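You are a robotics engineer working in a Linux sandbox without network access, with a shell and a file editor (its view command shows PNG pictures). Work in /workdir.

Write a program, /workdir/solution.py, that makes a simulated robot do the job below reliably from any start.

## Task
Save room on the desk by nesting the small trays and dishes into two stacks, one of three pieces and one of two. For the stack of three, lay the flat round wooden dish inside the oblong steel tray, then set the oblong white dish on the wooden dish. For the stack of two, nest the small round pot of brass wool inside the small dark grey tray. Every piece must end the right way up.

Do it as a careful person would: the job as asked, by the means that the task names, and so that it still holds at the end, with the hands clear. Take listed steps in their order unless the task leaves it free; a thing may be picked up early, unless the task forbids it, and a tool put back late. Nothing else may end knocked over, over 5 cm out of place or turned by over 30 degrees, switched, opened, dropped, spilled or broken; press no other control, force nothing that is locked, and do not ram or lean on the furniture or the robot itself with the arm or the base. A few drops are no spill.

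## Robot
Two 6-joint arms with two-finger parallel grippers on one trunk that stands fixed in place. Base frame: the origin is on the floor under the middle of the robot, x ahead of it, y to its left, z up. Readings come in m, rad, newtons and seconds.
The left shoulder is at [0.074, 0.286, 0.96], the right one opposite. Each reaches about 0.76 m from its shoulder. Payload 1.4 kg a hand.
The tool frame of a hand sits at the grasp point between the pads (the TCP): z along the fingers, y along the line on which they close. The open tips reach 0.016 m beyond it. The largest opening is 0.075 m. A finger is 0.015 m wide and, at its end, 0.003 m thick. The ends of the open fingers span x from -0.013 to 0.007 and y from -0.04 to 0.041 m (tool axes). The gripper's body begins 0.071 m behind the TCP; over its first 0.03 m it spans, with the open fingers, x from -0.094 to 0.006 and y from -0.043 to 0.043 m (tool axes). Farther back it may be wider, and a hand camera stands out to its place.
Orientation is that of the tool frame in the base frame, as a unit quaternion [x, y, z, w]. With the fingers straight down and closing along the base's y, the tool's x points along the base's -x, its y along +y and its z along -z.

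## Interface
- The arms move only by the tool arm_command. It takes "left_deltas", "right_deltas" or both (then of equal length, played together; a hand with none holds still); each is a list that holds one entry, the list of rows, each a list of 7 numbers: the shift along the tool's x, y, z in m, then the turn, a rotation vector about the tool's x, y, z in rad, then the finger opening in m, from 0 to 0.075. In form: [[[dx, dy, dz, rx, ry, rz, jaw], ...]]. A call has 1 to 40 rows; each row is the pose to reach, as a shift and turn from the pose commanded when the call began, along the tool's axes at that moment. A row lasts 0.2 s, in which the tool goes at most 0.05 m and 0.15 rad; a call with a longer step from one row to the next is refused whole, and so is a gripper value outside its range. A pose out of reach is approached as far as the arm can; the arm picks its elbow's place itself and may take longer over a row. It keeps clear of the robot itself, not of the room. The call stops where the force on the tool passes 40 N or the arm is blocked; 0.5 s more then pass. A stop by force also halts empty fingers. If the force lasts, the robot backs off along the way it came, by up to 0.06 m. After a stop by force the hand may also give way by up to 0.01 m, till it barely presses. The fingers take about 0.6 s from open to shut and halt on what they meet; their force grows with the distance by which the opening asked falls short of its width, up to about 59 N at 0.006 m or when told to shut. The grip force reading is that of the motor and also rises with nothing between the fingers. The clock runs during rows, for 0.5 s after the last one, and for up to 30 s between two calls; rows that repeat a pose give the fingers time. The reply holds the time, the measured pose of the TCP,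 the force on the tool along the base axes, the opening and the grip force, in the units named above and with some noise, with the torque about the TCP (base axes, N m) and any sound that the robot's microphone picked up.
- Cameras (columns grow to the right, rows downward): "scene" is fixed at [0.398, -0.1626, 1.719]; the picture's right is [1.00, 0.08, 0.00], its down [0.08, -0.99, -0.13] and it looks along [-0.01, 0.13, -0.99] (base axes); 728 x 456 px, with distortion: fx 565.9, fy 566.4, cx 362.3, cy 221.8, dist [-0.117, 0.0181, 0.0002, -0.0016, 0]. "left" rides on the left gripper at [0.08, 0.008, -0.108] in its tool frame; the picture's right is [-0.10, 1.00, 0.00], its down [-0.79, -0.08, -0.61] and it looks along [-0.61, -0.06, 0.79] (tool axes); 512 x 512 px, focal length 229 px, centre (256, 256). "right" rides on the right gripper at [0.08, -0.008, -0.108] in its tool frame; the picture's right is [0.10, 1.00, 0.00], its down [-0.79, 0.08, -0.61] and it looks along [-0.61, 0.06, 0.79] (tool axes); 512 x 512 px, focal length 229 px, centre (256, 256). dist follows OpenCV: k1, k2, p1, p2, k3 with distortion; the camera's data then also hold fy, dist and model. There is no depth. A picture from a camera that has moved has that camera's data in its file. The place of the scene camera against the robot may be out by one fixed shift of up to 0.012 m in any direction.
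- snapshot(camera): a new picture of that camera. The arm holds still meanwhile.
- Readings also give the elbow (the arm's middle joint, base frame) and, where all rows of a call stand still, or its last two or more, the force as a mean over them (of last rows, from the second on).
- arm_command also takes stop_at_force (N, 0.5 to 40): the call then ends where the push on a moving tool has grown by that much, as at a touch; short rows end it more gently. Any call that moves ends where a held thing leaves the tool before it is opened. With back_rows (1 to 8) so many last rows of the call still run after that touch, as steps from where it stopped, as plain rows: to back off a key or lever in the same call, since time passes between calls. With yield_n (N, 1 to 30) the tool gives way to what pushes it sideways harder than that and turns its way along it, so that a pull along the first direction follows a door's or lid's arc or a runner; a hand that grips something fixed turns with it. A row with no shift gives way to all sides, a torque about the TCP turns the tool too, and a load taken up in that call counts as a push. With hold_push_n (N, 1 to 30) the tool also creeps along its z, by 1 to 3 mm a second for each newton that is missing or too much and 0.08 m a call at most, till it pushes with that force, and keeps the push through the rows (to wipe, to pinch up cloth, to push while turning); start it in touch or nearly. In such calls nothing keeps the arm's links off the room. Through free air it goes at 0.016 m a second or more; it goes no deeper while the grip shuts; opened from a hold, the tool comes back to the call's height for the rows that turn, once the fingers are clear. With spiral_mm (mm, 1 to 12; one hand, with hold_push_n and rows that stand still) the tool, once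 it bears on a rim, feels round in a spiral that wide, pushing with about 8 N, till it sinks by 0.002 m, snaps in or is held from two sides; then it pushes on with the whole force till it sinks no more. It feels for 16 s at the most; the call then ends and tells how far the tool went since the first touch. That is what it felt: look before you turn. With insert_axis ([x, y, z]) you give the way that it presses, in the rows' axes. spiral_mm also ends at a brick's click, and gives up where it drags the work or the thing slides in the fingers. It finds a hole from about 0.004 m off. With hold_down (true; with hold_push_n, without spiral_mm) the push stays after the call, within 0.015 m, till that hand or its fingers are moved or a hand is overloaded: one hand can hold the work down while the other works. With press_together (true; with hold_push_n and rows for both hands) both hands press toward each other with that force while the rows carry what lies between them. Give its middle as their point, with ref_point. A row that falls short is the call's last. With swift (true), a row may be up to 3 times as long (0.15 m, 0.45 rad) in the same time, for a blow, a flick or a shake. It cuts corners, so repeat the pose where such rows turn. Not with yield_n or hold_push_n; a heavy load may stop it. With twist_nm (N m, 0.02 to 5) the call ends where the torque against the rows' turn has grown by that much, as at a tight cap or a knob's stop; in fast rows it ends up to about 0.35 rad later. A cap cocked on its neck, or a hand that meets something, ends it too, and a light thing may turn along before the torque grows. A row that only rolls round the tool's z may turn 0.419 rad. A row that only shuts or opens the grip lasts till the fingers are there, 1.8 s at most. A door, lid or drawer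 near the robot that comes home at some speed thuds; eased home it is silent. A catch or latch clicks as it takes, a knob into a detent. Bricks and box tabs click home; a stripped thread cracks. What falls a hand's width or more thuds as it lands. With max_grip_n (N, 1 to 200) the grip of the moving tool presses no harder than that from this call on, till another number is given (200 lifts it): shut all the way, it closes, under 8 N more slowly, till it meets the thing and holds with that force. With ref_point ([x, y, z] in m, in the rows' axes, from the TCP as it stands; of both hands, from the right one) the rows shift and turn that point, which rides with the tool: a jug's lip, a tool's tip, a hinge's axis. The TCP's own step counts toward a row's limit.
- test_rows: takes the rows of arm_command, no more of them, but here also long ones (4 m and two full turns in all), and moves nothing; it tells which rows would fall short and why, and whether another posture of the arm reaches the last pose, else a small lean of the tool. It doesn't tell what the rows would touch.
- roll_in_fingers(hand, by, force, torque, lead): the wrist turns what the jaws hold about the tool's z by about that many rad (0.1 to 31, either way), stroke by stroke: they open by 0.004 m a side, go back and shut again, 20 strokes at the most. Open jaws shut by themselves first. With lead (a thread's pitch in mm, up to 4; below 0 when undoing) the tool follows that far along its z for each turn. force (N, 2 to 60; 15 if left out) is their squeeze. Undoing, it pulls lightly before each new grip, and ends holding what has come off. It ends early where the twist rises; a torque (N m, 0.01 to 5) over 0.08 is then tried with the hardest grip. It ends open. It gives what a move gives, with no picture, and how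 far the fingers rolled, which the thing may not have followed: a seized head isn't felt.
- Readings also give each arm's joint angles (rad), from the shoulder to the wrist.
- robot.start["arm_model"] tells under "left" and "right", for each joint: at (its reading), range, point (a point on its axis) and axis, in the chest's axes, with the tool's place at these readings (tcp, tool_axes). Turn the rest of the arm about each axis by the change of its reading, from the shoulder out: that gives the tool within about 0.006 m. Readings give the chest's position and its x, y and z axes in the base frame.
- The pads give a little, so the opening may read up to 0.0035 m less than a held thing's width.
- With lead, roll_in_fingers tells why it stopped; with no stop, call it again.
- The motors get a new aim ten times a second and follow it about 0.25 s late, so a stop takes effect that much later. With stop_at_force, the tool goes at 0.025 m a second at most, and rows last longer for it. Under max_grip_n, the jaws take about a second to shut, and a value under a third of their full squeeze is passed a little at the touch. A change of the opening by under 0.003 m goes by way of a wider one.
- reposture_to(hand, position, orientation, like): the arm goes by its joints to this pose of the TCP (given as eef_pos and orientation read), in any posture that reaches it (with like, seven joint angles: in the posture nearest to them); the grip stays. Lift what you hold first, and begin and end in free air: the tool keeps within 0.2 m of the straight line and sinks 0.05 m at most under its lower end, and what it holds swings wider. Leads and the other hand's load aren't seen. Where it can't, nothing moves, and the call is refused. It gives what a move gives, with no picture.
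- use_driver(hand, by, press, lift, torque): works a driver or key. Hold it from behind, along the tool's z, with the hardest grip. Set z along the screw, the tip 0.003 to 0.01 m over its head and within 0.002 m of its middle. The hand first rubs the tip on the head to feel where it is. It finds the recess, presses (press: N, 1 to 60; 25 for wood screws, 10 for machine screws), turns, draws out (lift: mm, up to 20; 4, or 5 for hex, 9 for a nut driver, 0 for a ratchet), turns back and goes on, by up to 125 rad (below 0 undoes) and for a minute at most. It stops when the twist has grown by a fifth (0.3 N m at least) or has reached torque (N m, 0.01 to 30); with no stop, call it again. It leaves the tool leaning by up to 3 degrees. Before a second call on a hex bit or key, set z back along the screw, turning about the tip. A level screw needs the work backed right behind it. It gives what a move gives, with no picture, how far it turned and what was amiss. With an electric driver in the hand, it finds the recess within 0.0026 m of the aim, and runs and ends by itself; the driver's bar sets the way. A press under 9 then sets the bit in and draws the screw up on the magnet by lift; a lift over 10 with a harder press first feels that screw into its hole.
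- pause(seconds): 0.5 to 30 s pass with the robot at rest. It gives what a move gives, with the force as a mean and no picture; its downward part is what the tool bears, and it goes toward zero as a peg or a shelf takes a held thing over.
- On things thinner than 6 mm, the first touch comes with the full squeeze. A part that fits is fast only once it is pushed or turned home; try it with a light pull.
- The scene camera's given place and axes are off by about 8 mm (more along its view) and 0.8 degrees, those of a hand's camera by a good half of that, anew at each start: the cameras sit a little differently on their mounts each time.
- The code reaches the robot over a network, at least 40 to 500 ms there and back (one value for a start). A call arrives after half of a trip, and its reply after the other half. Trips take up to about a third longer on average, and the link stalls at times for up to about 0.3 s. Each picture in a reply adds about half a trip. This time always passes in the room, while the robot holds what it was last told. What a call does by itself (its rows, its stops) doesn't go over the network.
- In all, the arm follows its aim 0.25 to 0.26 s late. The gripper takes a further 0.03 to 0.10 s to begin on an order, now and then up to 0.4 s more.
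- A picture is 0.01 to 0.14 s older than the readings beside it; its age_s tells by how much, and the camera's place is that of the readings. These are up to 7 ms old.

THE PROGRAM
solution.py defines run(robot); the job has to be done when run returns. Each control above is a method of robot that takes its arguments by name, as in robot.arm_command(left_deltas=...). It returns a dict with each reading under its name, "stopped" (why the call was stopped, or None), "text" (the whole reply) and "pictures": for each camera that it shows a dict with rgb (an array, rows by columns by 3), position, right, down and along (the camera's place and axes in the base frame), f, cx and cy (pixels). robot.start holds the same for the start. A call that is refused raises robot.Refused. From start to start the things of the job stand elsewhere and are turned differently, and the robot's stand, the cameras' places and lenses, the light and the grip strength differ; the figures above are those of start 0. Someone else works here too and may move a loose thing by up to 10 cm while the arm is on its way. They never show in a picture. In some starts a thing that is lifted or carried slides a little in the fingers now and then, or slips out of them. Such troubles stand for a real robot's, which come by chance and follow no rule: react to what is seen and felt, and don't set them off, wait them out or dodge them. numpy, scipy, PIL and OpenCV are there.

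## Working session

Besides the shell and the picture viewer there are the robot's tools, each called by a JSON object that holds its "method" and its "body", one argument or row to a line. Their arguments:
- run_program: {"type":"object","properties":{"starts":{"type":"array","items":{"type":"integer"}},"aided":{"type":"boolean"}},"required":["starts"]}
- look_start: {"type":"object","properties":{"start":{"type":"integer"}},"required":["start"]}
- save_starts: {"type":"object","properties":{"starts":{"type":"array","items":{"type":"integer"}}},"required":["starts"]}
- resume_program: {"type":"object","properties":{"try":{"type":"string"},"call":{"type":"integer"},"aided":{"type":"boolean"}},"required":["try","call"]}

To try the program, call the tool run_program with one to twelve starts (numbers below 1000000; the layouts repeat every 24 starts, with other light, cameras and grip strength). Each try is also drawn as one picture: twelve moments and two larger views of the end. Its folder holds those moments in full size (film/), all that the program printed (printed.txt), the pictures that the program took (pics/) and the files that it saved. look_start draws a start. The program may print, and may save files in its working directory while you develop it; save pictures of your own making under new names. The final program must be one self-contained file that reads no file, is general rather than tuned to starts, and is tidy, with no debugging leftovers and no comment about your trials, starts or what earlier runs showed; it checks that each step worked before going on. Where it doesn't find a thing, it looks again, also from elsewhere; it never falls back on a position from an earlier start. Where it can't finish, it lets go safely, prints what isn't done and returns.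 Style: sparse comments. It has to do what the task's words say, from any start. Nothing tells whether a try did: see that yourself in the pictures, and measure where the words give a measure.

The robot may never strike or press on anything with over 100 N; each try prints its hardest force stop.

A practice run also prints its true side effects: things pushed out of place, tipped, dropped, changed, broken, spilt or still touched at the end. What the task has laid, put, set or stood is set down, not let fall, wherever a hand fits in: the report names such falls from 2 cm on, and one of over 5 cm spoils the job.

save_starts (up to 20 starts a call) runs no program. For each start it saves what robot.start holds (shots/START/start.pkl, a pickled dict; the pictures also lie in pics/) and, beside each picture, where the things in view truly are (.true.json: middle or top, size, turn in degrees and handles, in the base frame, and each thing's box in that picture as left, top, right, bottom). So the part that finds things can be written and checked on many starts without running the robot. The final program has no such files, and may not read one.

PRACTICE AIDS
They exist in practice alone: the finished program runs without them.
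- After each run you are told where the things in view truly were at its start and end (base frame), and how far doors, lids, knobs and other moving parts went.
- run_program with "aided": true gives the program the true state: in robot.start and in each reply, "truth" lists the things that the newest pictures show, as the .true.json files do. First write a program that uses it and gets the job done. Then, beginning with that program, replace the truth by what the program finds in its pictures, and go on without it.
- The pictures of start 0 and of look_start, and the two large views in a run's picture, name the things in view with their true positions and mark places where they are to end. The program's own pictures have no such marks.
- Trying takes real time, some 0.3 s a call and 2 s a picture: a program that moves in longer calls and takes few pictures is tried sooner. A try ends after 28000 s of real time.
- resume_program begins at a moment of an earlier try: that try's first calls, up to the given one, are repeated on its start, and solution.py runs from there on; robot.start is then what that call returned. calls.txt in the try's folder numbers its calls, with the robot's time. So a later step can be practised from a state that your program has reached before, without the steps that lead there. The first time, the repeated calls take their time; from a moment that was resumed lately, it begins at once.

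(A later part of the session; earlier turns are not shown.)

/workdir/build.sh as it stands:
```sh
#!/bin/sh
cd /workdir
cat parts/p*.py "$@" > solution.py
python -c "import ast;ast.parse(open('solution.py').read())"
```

```bash
cd /workdir; cat parts/p2_arm.py parts/p3_track.py
```

```text
# One finger in tool axes, with y counted outward from its inner face.
FINGER_EDGES = (((0.006, 0.0020, 0.016), (0.006, 0.0071, -0.0123), 8),
                ((0.006, 0.0071, -0.0123), (0.006, 0.0187, -0.04), 16),
                ((0.006, 0.0004, 0.016), (-0.0073, 0.0004, 0.016), 2),
                ((-0.0073, 0.0004, 0.016), (-0.027, 0.0004, -0.010), 14),
                ((-0.027, 0.0004, -0.010), (-0.0357, 0.0004, -0.025), 6))
FINGER_HULLS = (np.array([[0.006, 0, 0.016], [-0.007, 0, 0.016], [0.006, 0.002, 0.016], [0.006, 0.007, -0.012],
                          [0.006, 0, -0.06], [-0.06, 0, -0.05]]),
                np.array([[0.006, 0.007, -0.012], [0.006, 0.023, -0.046], [0.006, 0.027, -0.06], [0.006, 0, -0.06],
                          [-0.03, 0, -0.012]]))
PALM = np.array([[x, y, z] for x in (0.008, -0.09) for y in (-0.062, 0.062) for z in (-0.056, -0.1)])
CAMERA = np.array([[0.097, y, -0.095] for y in (-0.03, -0.01, 0.01, 0.03)])
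TIPS = np.array([[0.006, 0, 0.016], [-0.007, 0, 0.016]])
PAD = np.array([0, 0, 0.012])


def both_fingers(points, opening):
    return [(np.array(points) + [0, opening / 2, 0]) * [1, side, 1] for side in (1, -1)]


def hand_axes(yaw, tilt):
    """Fingers down, then tilted toward the heading yaw; they close across that heading."""
    return rot(UP * yaw) @ rot([0, np.pi - tilt, 0])


def edge_tensor(view):
    gy, gx = np.gradient(cv2.GaussianBlur(view.log, (0, 0), 0.7), axis=(0, 1))
    tensor = np.dstack([(gx * gx).mean(2), (gx * gy).mean(2), (gy * gy).mean(2)])
    return tensor / (tensor[..., :1] + tensor[..., 2:] + 0.04 ** 2)


def find_mount(view, tensor, nominal):
    """The camera's pose in the tool frame, from the open fingers' edges, which stay put in all its pictures."""
    shares = [(np.arange(n)[:, None] + 0.7) / (n + 0.4) for _, _, n in FINGER_EDGES]
    points, ahead = (np.concatenate(both_fingers(np.concatenate(
        [np.add(a, np.subtract(b, a) * (t + extra)) for (a, b, _), t in zip(FINGER_EDGES, shares)]), OPEN))
        for extra in (0, 0.01))

    def project(local, twist):
        return view.pixels((local - nominal.p - twist[..., None, :3]) @ (rot(twist.reshape(-1, 6)[0, 3:]) @ nominal.R))

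    def normals(twist):
        along = project(ahead, twist) - project(points, twist)
        return along[..., ::-1] * [-1, 1] / np.linalg.norm(along, axis=-1, keepdims=True)

    def response(uv, n):
        t = cv2.remap(tensor, uv.astype(np.float32), None, cv2.INTER_LINEAR)
        return t[..., 0] * n[..., 0] ** 2 + 2 * t[..., 1] * n[..., 0] * n[..., 1] + t[..., 2] * n[..., 1] ** 2

    grid = np.arange(-0.015, 0.0151, 0.001)
    twists = np.stack(np.meshgrid(grid, grid, grid, 0, 0, 0), -1).reshape(-1, 6)
    twist = twists[np.argmax(response(project(points, twists), normals(twists)).mean(1))]
    stiffness = np.diag(np.repeat([0.005, 0.005], 3) ** -2.0)
    for reach in (3, 2, 1.5, 1.5, 1.5):
        uv, n = project(points, twist), normals(twist)
        shifts = np.arange(-reach - 1, reach + 1.01, 0.25)
        strength = np.maximum(response(uv[:, None] + n[:, None] * shifts[:, None], n[:, None]), 1e-3)
        strength /= 1.02 - strength
        weight = strength ** 3 * np.exp(-0.5 * (shifts / reach) ** 2)
        miss = weight @ shifts / weight.sum(1)
        rows = np.stack([((project(points, twist + 1e-5 * e) - uv) * n).sum(1) for e in np.eye(6)], 1) * 1e5
        weight = np.minimum(strength.max(1), 1) ** 2 / (0.5 + miss ** 2)
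        twist = twist + np.linalg.solve(stiffness + rows.T @ (rows * weight[:, None]),
                                        rows.T @ (weight * miss) - stiffness @ twist)
    return nominal.moved(twist)


class Arm:
    """One arm. Its poses are true ones: the readings, corrected by the errors that its camera reveals."""

    ERROR_SPREAD = np.repeat([0.015, 0.015, 0.0015, 0.02, 0.005, 0.035], 3)  # joints; twists in tool and in base axes
    STRAIGHTEST = 0.45
    # Each joint's sag and its play against the motion, each with its growth as the upper arm leans out.
    SLACK = np.array([[0, 0, 3, 0], [0, -15, 11, 12], [-2, 12, 5, 5], [0, -4, 5, 0], [0, 0, 5, 0], [0, 0, 4, 0]]) / 1000

    def __init__(self, robot, side):
        self.robot, self.side = robot, side
        model, chest = robot.start["arm_model"][side], np.array(robot.start["chest position"])
        self.real = np.linalg.norm(model["axis"], axis=1) > 0.5
        self.rest, self.limits, self.points, axes = (np.array(model[key])[self.real]
                                                     for key in ("at", "range", "point", "axis"))
        self.points += chest
        self.axes = axes / np.linalg.norm(axes, axis=1, keepdims=True)
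        self.rest_pose = Pose(model["tcp"] + chest, nearest_rotation(np.array(model["tool_axes"]).T))
        self.error = np.zeros(len(self.ERROR_SPREAD))
        self.read(robot.start)
        self.aim, self.slack, self.jaw = self.q, self.SLACK.copy(), OPEN
        view = View(robot.start["pictures"][side])
        self.mount = self.nominal_mount = self.reading.inverse() @ view.pose
        self.finger_edges = [edge_tensor(view)]
        self.held, self.grip, self.travel = None, None, 0.0

    def read(self, reply):
        def value(name):
            return np.array(reply[f"{self.side}_{name}"], float)

        self.reading = Pose(value("eef_pos"), Rotation.from_quat(value("orientation")).as_matrix())
        self.q, self.opening = value("joint angles")[self.real], float(value("opening"))

    def chain(self, q):
        """The tool's pose, and each joint's place and axis."""
        link, points, axes = Pose(np.zeros(3), np.eye(3)), [], []
        for point, axis, turn in zip(self.points, self.axes, rot(self.axes * (q - self.rest)[:, None])):
            points.append(link.place(point))
            axes.append(link.R @ axis)
            link = link @ Pose(point - turn @ point, turn)
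        return link @ self.rest_pose, np.array(points), np.array(axes)

    @property
    def tool_offset(self):
        return self.chain(self.q)[0].inverse() @ self.reading @ Pose(self.error[6:9], rot(self.error[9:12]))

    @property
    def pose(self):
        return (self.chain(self.q + self.error[:6])[0] @ self.tool_offset).moved(self.error[12:])

    def error_effect(self):
        """The tool's twist for a change of each error."""
        tool, points, axes = self.chain(self.q + self.error[:6])
        return np.hstack([np.r_[np.cross(axes, tool.p - points).T, axes.T], block_diag(tool.R, tool.R), np.eye(6)])

    def joints_for(self, target, margin=0.0):
        """Joint readings that bring the tool nearest to a pose, and whether it gets there."""
        goal = target.moved(-self.error[12:]) @ self.tool_offset.inverse()
        low, high = self.limits[:, 0] + margin, self.limits[:, 1] - margin
        low[2] = self.STRAIGHTEST + 2 * margin
        q = self.rest.copy()
        for _ in range(40):
            tool, points, axes = self.chain(q + self.error[:6])
            miss = tool.twist_to(goal) * [1, 1, 1, 0.1, 0.1, 0.1]
            if np.linalg.norm(miss) < 5e-5:
                return q, True
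            slope = np.r_[np.cross(axes, tool.p - points).T, 0.1 * axes.T]
            for _ in range(2):
                step = np.linalg.solve(slope.T @ slope + 1e-5 * np.eye(6), slope.T @ miss)
                slope = slope * ~((q <= low) & (step < 0) | (q >= high) & (step > 0))
            before, q = q, np.clip(q + step * 0.5 / max(np.abs(step).max(), 0.5), low, high)
            if np.abs(q - before).max() < 1e-4:
                break
        return q, False

    def command(self, steps):
        rows = [[*step.p, *rotvec(step.R), self.jaw] for step in steps + steps[-1:]]
        reply = self.robot.arm_command(**{self.side + "_deltas": [np.array(rows).tolist()]})
        self.read(reply)
        if reply["stopped"]:
            self.aim = self.q
            raise Setback(f"the {self.side} arm was stopped ({reply['stopped']})")

    def pace(self, twist, step):
        """The share of a move done at each row; near a straight elbow the hand follows only slow rows."""
        grid, pose = np.linspace(0, 1, 9), self.pose
        elbow = np.array([self.joints_for(pose.moved(twist * share))[0][2] for share in grid])
        even = max(np.linalg.norm(twist[:3]) / step, np.linalg.norm(twist[3:]) / 0.1, 0.1) * grid[1]
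        rows = np.r_[0, np.cumsum(np.maximum(even, np.abs(np.diff(1 / np.sin(elbow / 2))) / 0.15))]
        return np.interp(np.linspace(0, rows[-1], int(rows[-1]) + 2), rows, grid)

    def move(self, target, step=0.03, free=True):
        """Go straight to a pose, aiming past it by the joints' sag and play; in free air, learn these."""
        goal = self.joints_for(target)[0]
        way = np.clip((goal - self.q) / 0.004, -1, 1)
        before, after = (np.outer(way ** 0, [1, q[1] - 0.7, 0, 0]) + np.outer(way, [0, 0, 1, q[1] - 0.7])
                         for q in (self.q, goal))
        first, aim = self.q + (self.slack * before).sum(1), goal + (self.slack * after).sum(1)
        start, _, axes = self.chain(first)
        twist = start.twist_to(self.chain(aim)[0])
        turn = np.linalg.norm(twist[3:])
        if turn > 1.5 and twist[5] * ((aim - first) @ axes)[2] < 0:
            twist[3:] *= 1 - 2 * np.pi / turn  # the wrist has to go the long way round
        path = [self.chain(q)[0] for q in (self.aim, (self.aim + first) / 2)]
        path += [start.moved(twist * share) for share in self.pace(twist, step)]
        self.travel += np.linalg.norm(twist[:3]) + 0.2 * turn
        for i in range(0, len(path) - 1, 28):
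            self.command([path[i].inverse() @ pose for pose in path[i + 1:i + 29]])
        self.aim = aim
        if np.linalg.norm(self.chain(goal)[0].p - self.chain(self.q)[0].p) > 0.03:
            self.aim = self.q
        elif free:
            self.slack += (goal - self.q)[:, None] * after * [0.35, 0.2, 0.2, 0.1]

    def settle(self, target, sideways):
        for _ in range(4):
            self.move(target, step=0.01)
            miss = self.pose.twist_to(target)
            if np.hypot(*miss[:2]) < sideways and abs(miss[2]) < 0.0055:
                break

    def descend(self, target, near=0.0015, press=0.005):
        """Go down to a pose or onto what lies in the way, aiming deeper where friction holds the arm up."""
        extra = 0.0
        for _ in range(3):
            self.move(target.raised(-extra), step=0.006, free=False)
            short = self.pose.p[2] - target.p[2]
            if short < near or extra >= press:
                break
            extra = min(extra + short, press)

    def set_jaw(self, opening):
        self.jaw = opening
        self.command([upright(0, 0, 0, 0)])

    def wait(self):
        self.read(self.robot.pause(seconds=1.5))

    def view(self):
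        view = View(self.robot.snapshot(camera=self.side)["pictures"][self.side])
        if self.opening > OPEN - 0.001 and len(self.finger_edges) < 5:
            self.finger_edges.append(edge_tensor(view))
            self.mount = find_mount(view, np.mean(self.finger_edges, 0), self.nominal_mount)
        view.pose = self.pose @ self.mount
        for part in [PALM] + [f for points in FINGER_HULLS for f in both_fingers(points, self.opening)]:
            view.free *= view.shadow(self.pose.place(part))
        return view

    def links(self):
        """Rough hulls of the arm, which hide the desk from above."""
        tool, points, _ = self.chain(self.q)
        box = np.array([[x, y, z] for x in (-1, 1) for y in (-1, 1) for z in (-1, 1)])
        bones = [np.r_[a + 0.04 * box, b + 0.04 * box] for a, b in zip(points[1:], points[2:])]
        return bones + [tool.place(box * [0.11, 0.06, 0.055] + [0.01, 0, -0.115]),
                        tool.place(box * [0.03, 0.06, 0.04] + [-0.015, 0, -0.02])]


def variance(*spreads):
    return np.diag(np.concatenate(spreads) ** 2)


class Tracker:
    """One Kalman filter over the errors of both arms, of the scene camera and of each piece's pose."""

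    SLID = variance([0.02, 0.02, 0.0002, 0.002, 0.002, 0.2])
    LOOSE = variance([0.006] * 3, [0.08] * 3)
    LEEWAY = variance([0.004, 0.004, 0.001, 0.01, 0.01, 0.05])
    GRIPPED = variance([0.003, 0.0006, 0.003], [0.015, 0.04, 0.015])
    JITTER = variance([0.0002] * 3, [0.0015] * 3)
    SURE = {kind: 0.4 if kind == "wood" else 0.55 for kind in SHAPES}
    DRIFT = variance([0] * 12, [0.0015] * 3, [0.003] * 3)

    def __init__(self, robot, arms):
        self.robot, self.arms = robot, arms
        blocks = {side: variance(arm.ERROR_SPREAD) for side, arm in arms.items()}
        blocks["scene"] = variance([0.009, 0.009, 0.012], [0.012] * 3)
        blocks.update({kind: self.SLID for kind in SHAPES})
        ends = np.cumsum([len(block) for block in blocks.values()])
        self.slots = {name: slice(end - len(blocks[name]), end) for name, end in zip(blocks, ends)}
        self.cov = block_diag(*blocks.values())
        self.scene_error = np.zeros(6)
        self.poses, self.handled = {}, set()

    def holder(self, kind):
        return next((arm for arm in self.arms.values() if arm.held == kind), None)

    def pose(self, kind):
        arm = self.holder(kind)
        return arm.pose @ arm.grip if arm else self.poses[kind]

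    def put(self, kind, pose, cov):
        slot = self.slots[kind]
        self.poses[kind], self.cov[slot], self.cov[:, slot] = pose, 0, 0
        self.cov[slot, slot] = cov

    def view(self, camera):
        if camera == "scene":
            view = View(self.robot.snapshot(camera="scene")["pictures"]["scene"])
            view.pose = view.pose.moved(self.scene_error)
            for arm in self.arms.values():
                for link in arm.links():
                    view.free *= view.shadow(link)
        else:
            arm, slot = self.arms[camera], self.slots[camera]
            view = arm.view()
            self.cov[slot, slot] += self.DRIFT * min(0.2 + arm.travel / 0.04, 3)
            arm.travel = 0.0
        view.find_desk_colour()
        return view

    def mask(self, view, kind):
        """Leaves out what the other pieces hide of this one."""
        mask, top = 1, self.pose(kind).p[2] + SHAPES[kind].height
        for other in self.poses:
            pose = self.pose(other)
            around = outline_distance(other, *pose.inverse().place(self.pose(kind).p)[:2]) < 0
            below = self.pose(kind).p[2] > pose.p[2]
            corners = hull(other, pose)
            ahead = ((corners - view.pose.p) @ view.pose.R[:, 2]).min() > 0.01
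            if other != kind and ahead and corners[:, 2].max() > top and not (around and below):
                mask = mask * view.shadow(corners, 1)
        return mask

    def share_in_view(self, view, kind, mask, wanted):
        points = outline(kind, self.pose(kind))[0]
        rays = points - view.pose.p
        steep = -rays[:, 2] > (0.12 if wanted else 0.25) * np.linalg.norm(rays, axis=1)
        return (view.sample(view.project(points)[None], mask)[1][0] & steep & (rays @ view.pose.R[:, 2] > 0.02)).mean()

    def effects(self, camera, view, kinds):
        """The twists of the camera and of these pieces for a change of the state, and their covariance."""
        effects = np.zeros((6 + 6 * len(kinds), len(self.cov)))
        arm = self.arms.get(camera)
        effects[:6, self.slots[camera]] = twist_at(view.pose.p - arm.pose.p) @ arm.error_effect() if arm else np.eye(6)
        for i, kind in enumerate(kinds, 1):
            rows, holder = slice(6 * i, 6 * i + 6), self.holder(kind)
            effects[rows, self.slots[kind]] = np.eye(6)
            if holder:
                reach = self.pose(kind).p - holder.pose.p
                effects[rows, self.slots[holder.side]] = twist_at(reach) @ holder.error_effect()
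        return effects, effects @ self.cov @ effects.T + block_diag(*[self.JITTER] * (1 + len(kinds)))

    def match_nearby(self, camera, view, kind, mask):
        pose = self.pose(kind)
        ray = pose.p - view.pose.p
        relative = np.c_[-twist_at(ray), np.eye(6)]
        spread = np.sqrt(np.diag(relative @ self.effects(camera, view, [kind])[1] @ relative.T))
        radius = min(0.04, 0.01 + 3 * spread[:2].max() + 2 * spread[2] * np.hypot(*ray[:2]) / -ray[2])
        turns, sizes = min(int(spread[5] / 0.015) + 1, 4), min(int(2.2 * spread[2] / -ray[2] / 0.03 + 0.5), 3)
        return search(view, kind, pose.p, radius, pose.yaw + 0.045 * np.arange(-turns, turns + 1),
                      1 + 0.03 * np.arange(-sizes, sizes + 1), mask)

    def measure(self, camera, view, matches, masks):
        """Fit the matched pieces, leaving out those that the picture does not bear out."""
        while matches:
            poses = {kind: self.pose(kind) for kind in matches}
            leeway = [self.LEEWAY * (not self.holder(kind)) for kind in matches]
            prior = self.effects(camera, view, list(matches))[1] + block_diag(0 * self.LEEWAY, *leeway)
            result = fit(view, poses, prior, matches, masks)
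            good = [kind for kind in matches if result.quality[kind] > self.SURE[kind]]
            if len(good) == len(matches):
                return result
            matches = {kind: matches[kind] for kind in good}
        return None

    def absorb(self, camera, view, result):
        kinds = list(result.quality)

        def agreement(extra=0):
            prior = self.effects(camera, view, kinds)[1] + extra
            return result.evidence @ np.linalg.solve(result.information + np.linalg.inv(prior), result.evidence)

        loose = [kind for kind in kinds if not self.holder(kind)]
        for _ in loose:
            gain, kind, cov = max(((agreement(block_diag(0 * cov, *[cov * (k == kind) for k in kinds])) - toll, kind, cov)
                                   for kind in loose for cov, toll in ((self.SLID, 16), (self.LOOSE + self.SLID, 45))),
                                  key=lambda option: option[0])
            if gain < agreement():
                break
            self.cov[self.slots[kind], self.slots[kind]] += cov
        effects, prior = self.effects(camera, view, kinds)
        after = np.linalg.inv(result.information + np.linalg.inv(prior))
        gain = self.cov @ effects.T @ np.linalg.inv(prior)
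        change = gain @ after @ result.evidence
        self.cov = self.cov - gain @ (prior - after) @ gain.T
        self.cov = (self.cov + self.cov.T) / 2
        self.scene_error += change[self.slots["scene"]]
        for kind in self.poses:
            arm = self.holder(kind)
            if arm:
                arm.grip = arm.pose.inverse() @ self.pose(kind).moved(change[self.slots[kind]])
            else:
                self.poses[kind] = self.poses[kind].moved(change[self.slots[kind]])
        for side, arm in self.arms.items():
            arm.error += change[self.slots[side]]
        view.pose = view.pose.moved(effects[:6] @ change)

    def aligned(self, kind, match):
        """The match, turned to the nearest of the yaws at which the piece looks the same."""
        yaw = self.pose(kind).yaw
        turn = 0 if is_round(kind) else wrap(match.pose.yaw - yaw, np.pi)
        return match._replace(pose=upright(*match.pose.p, yaw + turn))

    def look(self, camera, watched=(), sought=()):
        """Take a picture, update all estimates and return the pieces seen.

        Watched pieces count even when largely hidden; sought ones are looked for farther off as well.
        """
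        for arm in self.arms.values():
            if arm.held:
                if is_round(arm.held):
                    arm.grip.p[1] = 0.0
                axes = block_diag(arm.pose.R, arm.pose.R)
                self.put(arm.held, self.pose(arm.held), axes @ self.GRIPPED @ axes.T)
        view = self.view(camera)
        masks = {kind: self.mask(view, kind) for kind in self.poses}
        matches = {}
        for kind in self.poses:
            wanted = kind in watched or kind in sought
            share = self.share_in_view(view, kind, masks[kind], wanted)
            near = camera == "scene" or np.linalg.norm(self.pose(kind).p - view.pose.p) < 0.45
            if near and share > (0.25 if wanted else 0.6):
                match = self.match_nearby(camera, view, kind, masks[kind])
                if match.score > 0.2 * share:
                    matches[kind] = self.aligned(kind, match)
                elif kind in watched:
                    matches[kind] = Match(0.0, self.pose(kind), 1.0)
        result = self.measure(camera, view, matches, masks)
        seen = list(result.quality) if result else []
        if result:
            self.absorb(camera, view, result)
        for kind in sought:
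            if kind not in seen and self.seek(camera, view, kind, seen):
                seen.append(kind)
        return seen

    def seek(self, camera, view, kind, seen):
        """Search widely for a piece, away from the pieces already seen."""
        before, cov = self.poses.get(kind), self.cov.copy()
        wide = camera == "scene" or before is None
        centre, radius = ([0.47, -0.03], 0.38) if wide else (before.p[:2], 0.125)
        mask = 1
        for other in seen:
            if SHAPES[other].length < SHAPES[kind].length or self.holder(other) or not is_round(kind):
                mask = mask * view.shadow(hull(other, self.pose(other)), 0)
        match = search(view, kind, np.r_[centre, DESK], radius, mask=mask)
        if match.score > 0.25:
            self.put(kind, match.pose, self.SLID + self.LOOSE * (kind in self.handled))
            result = self.measure(camera, view, {kind: match}, {kind: mask})
            if result and result.quality[kind] > self.SURE[kind] + 0.1:
                self.absorb(camera, view, result)
                return True
        self.cov = cov
        self.poses.pop(kind, None)
        if before is not None:
            self.poses[kind] = before
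        return False
```

```bash
cd /workdir; cat parts/p4_job.py
```

```text
STEPS = {"wood": "steel", "white": "steel", "pot": "grey"}
TIP_HEIGHT = {"wood": -0.002, "white": 0.007, "pot": 0.0105}
HELD_WIDTH = {"wood": (0.051, 0.061), "white": (0.0008, 0.0045), "pot": (0.050, 0.059)}
FLOOR = 0.004
TRIES = 7
PARKED = {"left": Pose([0.3, 0.42, 1.0], hand_axes(0.3, 0)), "right": Pose([0.3, -0.45, 0.98], hand_axes(-0.3, 0))}
VANTAGES = (("left", 0.38, 0.12), ("right", 0.38, -0.18), ("right", 0.5, -0.02), ("left", 0.26, 0.0))
MIDDLE = np.array([0.4, 0.0])
AWKWARD = 2.4
SWINGS = np.radians([0, -15, 15, -30, 30, -45, 45, -65, 65])

Plan = namedtuple("Plan", "cost arm grip style spot")


def grip_on(kind, yaw, tilt, wall):
    """A piece's pose in the tool frame: round ones are held across, the white dish by one long wall."""
    axes, s = hand_axes(yaw, tilt), SHAPES[kind]
    p = [0, wall * (s.width - s.wall) / 2, 0] - axes @ PAD
    p[2] = TIP_HEIGHT[kind] - (TIPS @ axes.T)[:, 2].min()
    return Pose(p, axes).inverse()


def jaw_for(kind):
    return SHAPES[kind].width + 0.013 if is_round(kind) else 0.03


def holds(arm, kind):
    return HELD_WIDTH[kind][0] < arm.opening < HELD_WIDTH[kind][1]


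def backed(pose, distance):
    """Drawn back, half along the fingers and half upward."""
    return Pose(pose.p + distance * (UP - pose.R[:, 2]) / 2, pose.R)


def beside(pose, distance):
    return Pose(pose.p + distance * pose.R[:, 1], pose.R)


def shifted(kind, before, after):
    change = before.twist_to(after)
    return np.linalg.norm(change[:2]) > 0.012 or (not is_round(kind) and abs(wrap(change[5], np.pi)) > 0.1)


class Planner:
    """Chooses the arm and the grip from where the pieces stand."""

    def __init__(self, arms, tracker):
        self.arms, self.tracker = arms, tracker
        self.tried = Counter()

    def seat(self, kind, grip, turn, spot=None):
        """Where a piece comes to rest in its tray, or on a spot of the desk.

        The white dish is a touch longer than the tray's opening: the end under the hand camera goes down
        onto the wooden dish and the other end lies on the rim.
        """
        site = spot or self.tracker.pose(STEPS[kind])
        middle = upright(*site.p[:2], DESK, site.yaw + turn)
        if spot or is_round(kind):
            return middle.raised(0 if spot else FLOOR)
        end, wall = np.sign(grip.R[0, 0]), np.sign(grip.inverse().p[1])
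        return middle @ Pose([-0.005 * end, -0.0005 * wall, 0.0143], rot([0, 0.105 * end, 0]))

    def crowding(self, tool, opening, kinds):
        """How far the fingers and the camera come within a safe margin of these pieces' walls."""
        edge = np.array([np.add(a, np.subtract(b, a) * t) for a, b, _ in FINGER_EDGES for t in (0, 0.25, 0.5, 0.75)])
        points = tool.place(np.vstack(both_fingers(edge, opening) + [CAMERA]))
        worst = 0.0
        for kind in kinds:
            x, y, z = self.tracker.pose(kind).inverse().place(points).T
            s = SHAPES[kind]
            gap = np.maximum(np.abs(outline_distance(kind, x, y) + s.wall / 2) - s.wall / 2, z - s.height)
            worst = max(worst, 0.008 - gap.min())
        return worst

    @staticmethod
    def strain(arm, tool, margin=0.04):
        """A cost for reaching down to a pose; infinite where the arm can't."""
        costs, camera = [], tool.place(CAMERA).min(0)
        if camera[0] < 0.19 or camera[2] < DESK + 0.006:
            return np.inf
        for pose in (tool, tool.raised(0.05)):
            q, reached = arm.joints_for(pose, margin)
            if not reached:
                return np.inf
            room = np.minimum(q - arm.limits[:, 0], arm.limits[:, 1] - q).min()
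            costs.append(1.5 * ramp(q[2], 0.95, 0.5) ** 2 + ramp(room, 0.25, 0) + 0.1 * abs(q[5])
                         + 0.2 * abs(q[4] - np.pi / 2))
        return max(costs)

    @staticmethod
    def bearing(arm, pose):
        """The heading from the shoulder to a pose, in that pose's axes."""
        return np.arctan2(*(pose.p - arm.points[0])[1::-1]) - pose.yaw

    def best_turn(self, arm, kind, grip, spot=None, margin=0.04):
        """The cost of putting down a piece so held, and its turn against its tray or spot."""
        others = [other for other in self.tracker.poses
                  if other != kind and (spot or STEPS[kind] not in (other, STEPS.get(other)))]
        opening = SHAPES[kind].width + 0.003 if is_round(kind) else 0.01

        def cost(turn):
            tool = self.seat(kind, grip, turn, spot) @ grip.inverse()
            tight = self.crowding(tool, opening, [STEPS[kind]]) if is_round(kind) else 0
            return self.strain(arm, tool, margin) + 120 * tight + 200 * self.crowding(tool, opening, others)

        turns = self.bearing(arm, spot or self.tracker.pose(STEPS[kind])) + SWINGS - grip.inverse().yaw - np.pi
        return min((cost(turn), turn) for turn in (turns if spot or is_round(kind) else (0, np.pi)))

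    def best_plan(self, kind, arms, piece=None, spot=None):
        piece, plans = piece or self.tracker.pose(kind), [Plan(np.inf, None, None, None, None)]
        others = [other for other in self.tracker.poses if other != kind]
        for arm in arms:
            if is_round(kind):
                families = [(self.bearing(arm, piece) + SWINGS, 0)]
            else:
                families = [([yaw], wall) for yaw in (0, np.pi) for wall in (-1, 1)]
            for tilt in np.radians([-15, 0, 8, 15, 22, 28, 34, 38, 42, 46, 50]):
                for family, (yaws, wall) in enumerate(families):
                    def pick_cost(yaw):
                        tool = piece @ grip_on(kind, yaw, tilt, wall).inverse()
                        return self.strain(arm, tool) + 200 * self.crowding(tool, jaw_for(kind), others)

                    cost, yaw = min((pick_cost(yaw), yaw) for yaw in yaws)
                    if cost < np.inf:
                        grip, style = grip_on(kind, yaw, tilt, wall), (kind, arm.side, tilt, family)
                        cost += self.best_turn(arm, kind, grip, spot)[0] + 1.5 * abs(tilt) + 2 * tilt ** 2
                        plans.append(Plan(cost + 0.3 * self.tried[style], arm, grip, style, spot))
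        return min(plans, key=lambda plan: plan.cost)

    def bare_spot(self, kind):
        """A spot of the desk with nothing on it that both arms reach, or None."""
        points, colour, bare = self.tracker.view("scene").top_down(MIDDLE, 0.18, DESK, 0.002)
        bare &= np.hypot(*np.gradient(cv2.GaussianBlur(colour.mean(2), (0, 0), 1))) < 0.04
        for other, pose in self.tracker.poses.items():
            bare &= outline_distance(other, *np.moveaxis(pose.inverse().place(points), -1, 0)[:2]) > 0
        room = 0.002 * cv2.distanceTransform(np.pad(bare, 1).astype(np.uint8), cv2.DIST_L2, 5)[1:-1, 1:-1]
        spots = points[room > SHAPES[kind].length / 2 + 0.025]
        return upright(*min(spots, key=lambda p: np.linalg.norm(p[:2] - MIDDLE)), 0) if len(spots) else None

    def choose(self, kind):
        """Straight to the tray, or, where that is awkward, first to a spot from which the other arm goes on."""
        arms = list(self.arms.values())
        plan = self.best_plan(kind, arms)
        spot = self.bare_spot(kind) if plan.cost > AWKWARD else None
        if spot:
            first, second = self.best_plan(kind, arms, spot=spot), self.best_plan(kind, arms, piece=spot)
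            if max(first.cost, second.cost) + 0.6 < plan.cost:
                return first
        return plan

    def carry_height(self, kind, goal):
        """For the piece's underside: low, yet clear of the pieces on the way."""
        way, tops = np.linspace(self.tracker.pose(kind).p, goal.p, 20), [DESK + 0.021]
        for other, pose in self.tracker.poses.items():
            gap = outline_distance(other, *pose.inverse().place(way).T[:2]).min() - SHAPES[kind].length / 2
            if other != kind and gap < 0.015:
                tops.append(hull(other, pose)[:, 2].max())
        return max(tops) + 0.013
```

```bash
cd /workdir; cat parts/p5_job.py; cat exp/dev.py; cat sm.sh tl.sh
```

```text
class Job:
    def __init__(self, robot):
        self.arms = {side: Arm(robot, side) for side in PARKED}
        self.tracker = Tracker(robot, self.arms)
        self.planner = Planner(self.arms, self.tracker)
        self.troubles = (Setback, robot.Refused)
        self.done = set()
        self.taken = None

    def park(self, arm):
        if np.linalg.norm(arm.pose.p - PARKED[arm.side].p) > 0.05:
            arm.move(PARKED[arm.side], step=0.04)

    def in_tray_axes(self, kind):
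        tray = self.tracker.pose(STEPS[kind])
        return upright(*tray.p[:2], DESK, tray.yaw).inverse() @ self.tracker.pose(kind)

    def over_tray(self, kind):
        known = kind in self.tracker.poses and STEPS[kind] in self.tracker.poses
        return known and outline_distance(STEPS[kind], *self.in_tray_axes(kind).p[:2]) < 0

    def seated(self, kind, slack=0.0):
        pose, tray = self.in_tray_axes(kind), STEPS[kind]
        if is_round(kind):
            inside = outline_distance(tray, *outline(kind, pose)[0].T[:2]).max() < slack - 0.0015
            down = pose.p[2] < FLOOR + 0.005 + slack and pose.lean < 0.14 + 20 * slack
            return inside and down and np.hypot(*pose.p[:2]) < 0.013 + slack
        low, high = sorted((pose.place(np.array([[x, -0.03, 0], [x, 0.03, 0]])) for x in (-0.055, 0.055)),
                           key=lambda end: end[:, 2].sum())
        inside = outline_distance(tray, low[:, 0], low[:, 1]).max() < slack and abs(pose.p[1]) < 0.007 + slack
        return inside and low[:, 2].max() < 0.0145 + slack and high[:, 2].min() > 0.0145 - slack

    def locate(self, kinds, watched=()):
        """Find pieces from above, else with the hand cameras; those not found are forgotten."""
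        seen = self.tracker.look("scene", watched, kinds)
        for side, x, y in VANTAGES:
            missing = [kind for kind in kinds if kind not in seen]
            if missing:
                for kind in missing:
                    self.tracker.poses.pop(kind, None)
                self.arms[side].move(Pose([x, y, DESK + 0.17], hand_axes(0, 0.4)), step=0.04)
                seen += self.tracker.look(side, sought=missing)
                self.park(self.arms[side])
        return seen

    def survey(self):
        """Find the pieces with the arms out of the way, and reopen steps whose piece has since been moved."""
        poses = self.tracker.poses
        for arm in self.arms.values():
            self.park(arm)
        if not self.over_tray("white"):
            self.locate(["pot", "white", "steel", "grey"])
        elif "steel" not in self.locate(["pot", "white", "grey"], ["steel"]) and "white" in poses:
            if shifted("steel", poses["steel"], poses["white"]):
                self.tracker.put("steel", upright(*poses["white"].p[:2], DESK, poses["white"].yaw), Tracker.SLID)
        covered = "wood" in self.done and self.over_tray("white")
        if not covered:
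            self.locate(["wood"])
        self.done = {kind for kind in self.done
                     if (kind == "wood" and covered) or (self.over_tray(kind) and self.seated(kind, slack=0.002))}

    def sight(self, arm, watched=(), sought=()):
        """Look with a hand's camera, and once more after a moment if a sought piece does not show."""
        seen = self.tracker.look(arm.side, watched, sought)
        if set(sought) - set(seen):
            arm.wait()
            seen = self.tracker.look(arm.side, watched, sought)
        return seen

    def find(self, arm, kind):
        if kind not in self.sight(arm, sought=[kind]):
            raise Setback(f"the {SHAPES[kind].name} is not in sight")
        return self.tracker.pose(kind)

    def missing(self, arm, kind):
        """Whether a piece is not between the fingers; seen edge-on, only the grip can tell."""
        ray = (arm.pose @ arm.mount).p - self.tracker.pose(kind).place(UP * SHAPES[kind].height)
        return kind not in self.sight(arm, [kind]) and ray[2] > 0.3 * np.linalg.norm(ray)

    def approach(self, kind, plan):
        """Bring the open fingers to their grip; False if the piece is moved meanwhile."""
        arm, planned = plan.arm, self.tracker.pose(kind)

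        def grasp():
            return self.tracker.pose(kind) @ plan.grip.inverse()

        for distance, arm.jaw in ((0.08, OPEN), (0.04, jaw_for(kind))):
            arm.move(backed(grasp(), distance))
            if shifted(kind, planned, self.find(arm, kind)):
                return False
        for _ in range(4):
            arm.settle(backed(grasp(), 0.022), sideways=0.002)
            arm.descend(grasp())
            if self.missing(arm, kind) or shifted(kind, planned, self.tracker.pose(kind)):
                return False
            miss = arm.pose.twist_to(grasp())
            across = miss[:3] @ arm.pose.R[:, 1]
            if abs(across) < 0.004 and np.linalg.norm(miss[:2] - across * arm.pose.R[:2, 1]) < 0.003 and miss[2] > -0.003:
                return True
        raise Setback(f"the fingers do not get round the {SHAPES[kind].name}")

    def pick(self, kind, plan):
        arm = plan.arm
        for _ in range(5):
            arm.jaw = OPEN
            arm.move(backed(self.tracker.pose(kind) @ plan.grip.inverse(), 0.15))
            self.find(arm, kind)
            plan = self.planner.best_plan(kind, [arm], spot=plan.spot)
            if not plan.arm:
                raise Setback(f"the {SHAPES[kind].name} is out of the {arm.side} arm's reach")
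            self.planner.tried[plan.style] += 1
            if self.approach(kind, plan):
                break
            self.planner.tried[plan.style] -= 1
            arm.move(backed(arm.pose, np.clip(DESK + 0.1 - arm.pose.p[2], 0, 0.1)))
        else:
            raise Setback(f"the {SHAPES[kind].name} does not stay in place")
        self.tracker.handled.add(kind)
        arm.set_jaw(0.0)
        if not holds(arm, kind):
            raise Setback(f"the fingers did not close on the {SHAPES[kind].name}")
        self.taken = self.tracker.pose(kind)
        arm.held, arm.grip = kind, arm.pose.inverse() @ self.taken

    def watch(self, arm, *others, sought=()):
        """Look at the held piece, which may have slid in the fingers; round ones show in the opening as well."""
        kind = arm.held
        if not holds(arm, kind):
            raise Setback(f"the {SHAPES[kind].name} slipped")
        seen = self.sight(arm, [kind, *others], sought)
        if kind not in seen and not is_round(kind):
            raise Setback(f"the {SHAPES[kind].name} does not sit in the fingers as it should")
        return seen

    def lift(self, arm, goal):
        """Raise the held piece till it clears the way to a goal; returns the height of its underside."""
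        height = self.planner.carry_height(arm.held, goal)
        for _ in range(5):
            short = height - hull(arm.held, self.tracker.pose(arm.held))[:, 2].min()
            if short < 0.004:
                return height
            arm.move(arm.pose.raised(short), step=0.01)
        raise Setback(f"the {SHAPES[arm.held].name} does not come up")

    def above(self, arm, seat):
        """Lift the held piece, and give the tool's pose that brings it over a seat at that height."""
        return seat.raised(self.lift(arm, seat) - hull(arm.held, seat)[:, 2].min()) @ arm.grip.inverse()

    def set_down(self, arm, seat):
        arm.move(self.above(arm, seat))
        self.tracker.look(arm.side, [arm.held])
        arm.descend(seat @ arm.grip.inverse())
        self.let_go(arm)

    def carry(self, arm):
        """Bring the held piece to where the hand camera sees its tray; returns its turn against the tray."""
        kind, tray = arm.held, STEPS[arm.held]
        contents = ["wood"] if kind == "white" and "wood" in self.tracker.poses else []
        self.lift(arm, self.tracker.pose(tray))
        self.watch(arm)
        for _ in range(5):
            cost, turn = self.planner.best_turn(arm, kind, arm.grip, margin=0.01)
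            if cost == np.inf:
                raise Setback(f"the {SHAPES[tray].name} is out of reach with this grip")
            expected, tool = self.tracker.pose(tray), self.above(arm, self.planner.seat(kind, arm.grip, turn))
            if kind == "white":
                views = [beside(tool, aside * np.sign(arm.grip.p[1])) for aside in (0.06, -0.075, 0.03, 0)]
                tool = next((view for view in views if self.planner.strain(arm, view, 0.01) < 1), tool)
            arm.move(tool)
            if tray not in self.watch(arm, sought=contents + [tray]) and tray not in self.tracker.look("scene", sought=[tray]):
                del self.tracker.poses[tray]
                raise Setback(f"the {SHAPES[tray].name} is not in sight")
            if not shifted(tray, expected, self.tracker.pose(tray)):
                if contents and not self.seated("wood", slack=0.002):
                    self.done.discard("wood")
                    raise Setback("the wooden dish has left the middle of its tray")
                return turn
        raise Setback(f"the {SHAPES[tray].name} does not stay in place")

    def place(self, arm, turn):
        kind, tray = arm.held, STEPS[arm.held]
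        rim = DESK + SHAPES[tray].height - hull(kind, self.planner.seat(kind, arm.grip, turn))[:, 2].min()

        def tool(above):
            return self.planner.seat(kind, arm.grip, turn).raised(above) @ arm.grip.inverse()

        def lined_up():
            miss = self.tracker.pose(kind).twist_to(self.planner.seat(kind, arm.grip, turn))
            return np.hypot(*miss[:2]) < 0.003 and np.abs(miss[3:] * [1, 1, kind == "white"]).max() < 0.035

        for _ in range(3):
            if kind == "white":
                arm.move(tool(rim + 0.012), step=0.02)
                self.watch(arm, tray)
            for _ in range(4):
                arm.settle(tool(rim + 0.007), sideways=0.002)
                self.watch(arm, tray)
                if lined_up():
                    break
            if kind == "white":
                arm.move(tool(0.006), step=0.005, free=False)
                self.watch(arm, tray)
            arm.descend(tool(0), near=0.0025 if is_round(kind) else 0.001, press=0.004)
            self.watch(arm, tray)
            if self.seated(kind):
                return
            arm.move(arm.pose.raised(max(tool(rim + 0.01).p[2] - arm.pose.p[2], 0.005)), step=0.007)
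        raise Setback(f"the {SHAPES[kind].name} does not go into the {SHAPES[tray].name}")

    def let_go(self, arm):
        """Open just enough to come free, rise, and open fully; what stays on the fingers is taken down again."""
        if arm.held:
            self.tracker.put(arm.held, self.tracker.pose(arm.held), Tracker.LOOSE)
            arm.held = None
        start, gap = arm.pose, min(arm.opening + 0.005, OPEN) if arm.jaw == 0 else arm.jaw
        for narrower in (0, 0.001, 0.002):
            arm.set_jaw(gap - narrower)
            if start.p[2] < DESK + 0.07:
                arm.move(start.raised(0.03), step=0.006)
            arm.set_jaw(OPEN)
            if arm.opening > OPEN - 0.004:
                break
            arm.descend(start)
        if arm.pose.p[2] < DESK + 0.11:
            arm.move(backed(arm.pose, 0.055))

    def check(self, arm, kind):
        """Look at a piece in its tray from two sides, and note its step as done if it sits well."""
        def sighted():
            return kind in self.tracker.look(arm.side, [kind, STEPS[kind]])

        sightings = sighted()
        for view in sorted((beside(arm.pose, aside) for aside in (0.05, -0.05)), key=lambda v: self.planner.strain(arm, v)):
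            if sightings < 2:
                arm.move(view)
                sightings += sighted()
        if sightings and self.seated(kind):
            self.done.add(kind)
        return kind in self.done

    def nest(self, kind):
        for needed in (kind, STEPS[kind]):
            if needed not in self.tracker.poses:
                raise Setback(f"the {SHAPES[needed].name} is nowhere in sight")
        plan = self.planner.choose(kind)
        arm = plan.arm
        if not arm:
            raise Setback(f"neither arm can take the {SHAPES[kind].name} to its tray")
        if self.over_tray(kind):
            self.tracker.put(kind, self.tracker.pose(kind), Tracker.LOOSE)
            arm.move(backed(self.tracker.pose(kind) @ plan.grip.inverse(), 0.1))
            if self.check(arm, kind):
                return
        self.pick(kind, plan)
        if plan.spot:
            turn = self.planner.best_turn(arm, kind, arm.grip, plan.spot, margin=0.01)[1]
            return self.set_down(arm, self.planner.seat(kind, arm.grip, turn, plan.spot))
        self.place(arm, self.carry(arm))
        self.let_go(arm)
        if kind == "white":
            self.tracker.poses.pop("wood", None)
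        if not self.check(arm, kind):
            raise Setback(f"the {SHAPES[kind].name} does not sit well")

    def recover(self):
        """Put a held piece back where it was taken, and lift the hands clear."""
        for arm in self.arms.values():
            with suppress(*self.troubles):
                if arm.held and arm.opening > HELD_WIDTH[arm.held][0] / 2:
                    self.set_down(arm, self.taken)
            with suppress(*self.troubles):
                self.let_go(arm)

    def next_step(self, tries):
        return next((kind for kind in STEPS if kind not in self.done and tries[kind] < TRIES
                     and (kind != "white" or "wood" in self.done)), None)


def run(robot):
    job, tries = Job(robot), Counter()
    for _ in range(len(STEPS) * TRIES + 4):
        try:
            job.survey()
            kind = job.next_step(tries)
            if kind is None:
                break
            tries[kind] += 1
            job.nest(kind)
        except job.troubles as trouble:
            print(f"Setback: {trouble}.")
            job.recover()
    for kind, tray in STEPS.items():
        if kind not in job.done:
            print(f"Not done: the {SHAPES[kind].name} is not nested in the {SHAPES[tray].name}.")
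    if len(job.done) == len(STEPS):
        print("Both stacks are done.")


# ---- development wrapper ----
import pickle, os, time, traceback
NAMES={'wood':'small wooden dish','steel':'steel rod tray','white':'weighing dish','pot':'brass wool tip cleaner','grey':'small grey tray'}
DEV=dict(n=0,calls=[],truth={},quality={},view=None,rgb=None,last=None)
def say(*a): print('%3d'%DEV['n'],*a,file=open('say.txt','a'))
def mm(v): return '('+','.join('%.1f'%(x*1e3) for x in v)+')'
def dg(v): return '('+','.join('%.1f'%np.degrees(x) for x in v)+')'
class Recorder:
    def __init__(s,robot): s.robot=robot; s.start=robot.start; s.Refused=robot.Refused; s.note(robot.start)
    def note(s,r):
        if r.get('pictures'):
            DEV['truth']={k:t for t in r.get('truth',[]) for k,n in NAMES.items() if t['name']==n}
            for k,t in DEV['truth'].items():
                o=DEV.setdefault('old',{}).setdefault(k,t); d=np.subtract(t['centre'],o['centre']); y=wrap(t['yaw']-o['yaw'],360)
                held='job' in DEV and (DEV['job'].tracker.holder(k) or k in DEV.get('was',()))
                if held: DEV['old'][k]=t
                elif np.linalg.norm(d)>0.0025 or (abs(y)>2 and not is_round(k)): say('MOVED',k,mm(d),'%.0f'%y,'T',t['tilt']); DEV['old'][k]=t
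    def __getattr__(s,name):
        def call(**kw):
            r=getattr(s.robot,name)(**kw); DEV['n']+=1; DEV['calls'].append((name,kw,r)); s.note(r)
            if name=='snapshot': DEV['rgb']=r['pictures'][kw['camera']]['rgb']
            if name=='arm_command':
                DEV['last']=r
                if r['stopped']: say('STOPPED',r['stopped'])
                for k in r:
                    if 'sound' in k or 'short' in k or 'hear' in k: say('NOTE',k,r[k])
            return r
        return call
def _wrap(cls,name,after=None,before=None):
    f=getattr(cls,name)
    def g(*a,**k):
        if before: before(*a,**k)
        r=f(*a,**k)
        if after: after(r,*a,**k)
        return r
    setattr(cls,name,g)
def _moved(r,arm,target,*a,**k):
    m=target.twist_to(arm.pose); L=DEV['last']
    say('  move',arm.side[0],'to',mm(target.p-UP*DESK),'err',mm(m[:3]),dg(m[3:]),'e%.2f'%arm.q[2],'F',L[arm.side+'_force'],'open %.1f'%(arm.opening*1e3),'' if k.get('free',True) else 'contact')
_wrap(Arm,'move',_moved)
_wrap(Arm,'set_jaw',lambda r,arm,o,*a,**k: say('  jaw',arm.side[0],'%.1f'%(o*1e3),'-> %.1f'%(arm.opening*1e3),DEV['last'][arm.side+'_finger_force'],'F',DEV['last'][arm.side+'_force'],'z %.1f'%((arm.pose.p[2]-DESK)*1e3)))
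_wrap(Tracker,'view',lambda r,*a: (DEV.update(view=r),DEV['quality'].clear()))
_wrap(Tracker,'absorb',lambda r,tr,c,v,res: DEV['quality'].update(res.quality))
def _looked(seen,tr,camera,watched=(),sought=()):
    wanted=list(watched)+list(sought)
    v=DEV['view']; im=(255*(DEV['rgb'][...,::-1]/255.)**0.7).astype('uint8'); im=cv2.resize(im,None,fx=2,fy=2,interpolation=cv2.INTER_CUBIC)
    for k in tr.poses:
        P=outline(k,tr.pose(k),v.pose.p)[0]
        if ((P-v.pose.p)@v.pose.R[:,2]).min()>0.02:
            for u in (v.project(P)+0.5)*2-0.5:
                if np.abs(u).max()<3000: cv2.circle(im,np.round(u).astype(int),1,(0,255,0) if k in seen else (0,0,255),-1)
    cv2.imwrite('v%03d_%s.jpg'%(DEV['n'],camera[0]),im)
    out=[]
    for k in SHAPES:
        t=DEV['truth'].get(k)
        if k in seen and (k in wanted or tr.holder(k) or tr.pose(k).p[2]>DESK+0.001):
            p=tr.pose(k); s='%s q%.2f z%.1f l%.1f'%(k,DEV['quality'].get(k,0),(p.p[2]-DESK)*1e3,np.degrees(p.lean))
            if t: s+=' e'+mm(p.place(UP*SHAPES[k].height/2)-t['centre'])+('' if is_round(k) else '%.1f'%np.degrees(wrap(p.yaw-np.radians(t['yaw']),np.pi)))+' T%s'%t['tilt']
            if tr.holder(k): s+=' grip'+mm(tr.holder(k).grip.p)
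            out.append(s)
        elif k in seen: out.append(k)
        elif k in wanted: out.append(k+' MISSING')
    say('look',camera[0],'|'.join(out))
def _pre(tr,camera,watched=(),sought=()):
    P=lambda p: None if p is None else (p.p.copy(),p.R.copy())
    DEV.setdefault('looks',[]).append(dict(n=DEV['n']+1,camera=camera,watched=list(watched),sought=list(sought),handled=set(tr.handled),cov=tr.cov.copy(),scene=tr.scene_error.copy(),poses={k:P(p) for k,p in tr.poses.items()},
        arms={s:dict(q=x.q,opening=x.opening,held=x.held,travel=x.travel,error=x.error.copy(),reading=P(x.reading),grip=P(x.grip),mount=P(x.mount)) for s,x in tr.arms.items()}))
_wrap(Tracker,'look',_looked,_pre)
def _plan(p,pl,kind,arms,piece=None,spot=None):
    say('PLAN',kind,'from spot' if piece else 'to spot '+mm(spot.p[:2]) if spot else '',*((p.arm.side,'tilt %.0f'%np.degrees(p.style[2]),'family',p.style[3],'cost %.2f'%p.cost) if p.arm else ['NONE']))
_wrap(Planner,'best_plan',_plan)
def _seated(r,job,kind,slack=0):
    if slack and r: return
    p=job.in_tray_axes(kind); T=DEV['truth']; s=''
    if kind in T and STEPS[kind] in T:
        a,b=T[kind],T[STEPS[kind]]; s='true '+mm(upright(*b['centre'][:2],DESK,np.radians(b['yaw'])).inverse().place(np.array(a['centre'])-UP*SHAPES[kind].height/2))+' tilt %s'%a['tilt']
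    say('SEATED' if r else 'UNSEATED',kind,mm(p.p),dg(p.R[2,:2]),'' if is_round(kind) else 'yaw %.1f'%np.degrees(wrap(p.yaw,np.pi)),s)
_wrap(Job,'seated',_seated)
_wrap(Job,'__init__',lambda r,job,*a: DEV.update(job=job))
_print=print
def print(*a,**k):
    if 'file' not in k: say('PRINT',*a)
    _print(*a,**k)
_run=run
def run(robot):
    try: _run(Recorder(robot))
    except Exception: say(traceback.format_exc()); print(traceback.format_exc()[-300:])
    finally: pickle.dump(dict(start=robot.start,calls=DEV['calls'],looks=DEV.get('looks')),open('rec.pkl','wb'))
#!/bin/sh
# summary of runs
for d in runs/$1*; do echo "== ${d#runs/}"; grep -E "PLAN|SEATED|PRINT|MOVED|STOP|Trace|Error|NOTE" $d/say.txt | awk '/PLAN/{k=$3$4$5$6; if(k==last)next; last=k} / SEATED/{if($3==ls){print; ls=""} else ls=$3; next} {print}' | sed -E 's/ family [0-9]//; s/  */ /g; s/ cost / c/; s/PLAN //; s/SEATED/S/; s/ yaw [-0-9.]*//; s/\) \([^)]*\) true/) true/; s/\.0([,)])/\1/g; s/ tilt / t/g; s/PRINT //' | cut -c1-120 | head -${N:-24} | tr '\n' ';' ; echo; done
#!/bin/sh
# tl.sh run from to
awk -v a=${2:-0} -v b=${3:-9999} '($1+0>=a && $1+0<=b) || $1 !~ /^[0-9]+$/' $(ls -d runs/$1* | tail -1)/say.txt | sed "s/'name': '[a-z ]*', //g; s/'size': \[[^]]*\], //g; s/, 'box': \[[^]]*\]//g; s/'//g; s/foot_top_z/z/g; s/centre: //g" | cut -c1-${W:-210}
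```

```bash
cd /workdir; ./build.sh exp/dev.py; ls runs | tail -8
```

```text
017_start19
017_start6
018_start1
018_start16
018_start18
018_start4
018_start6
018_start7
```

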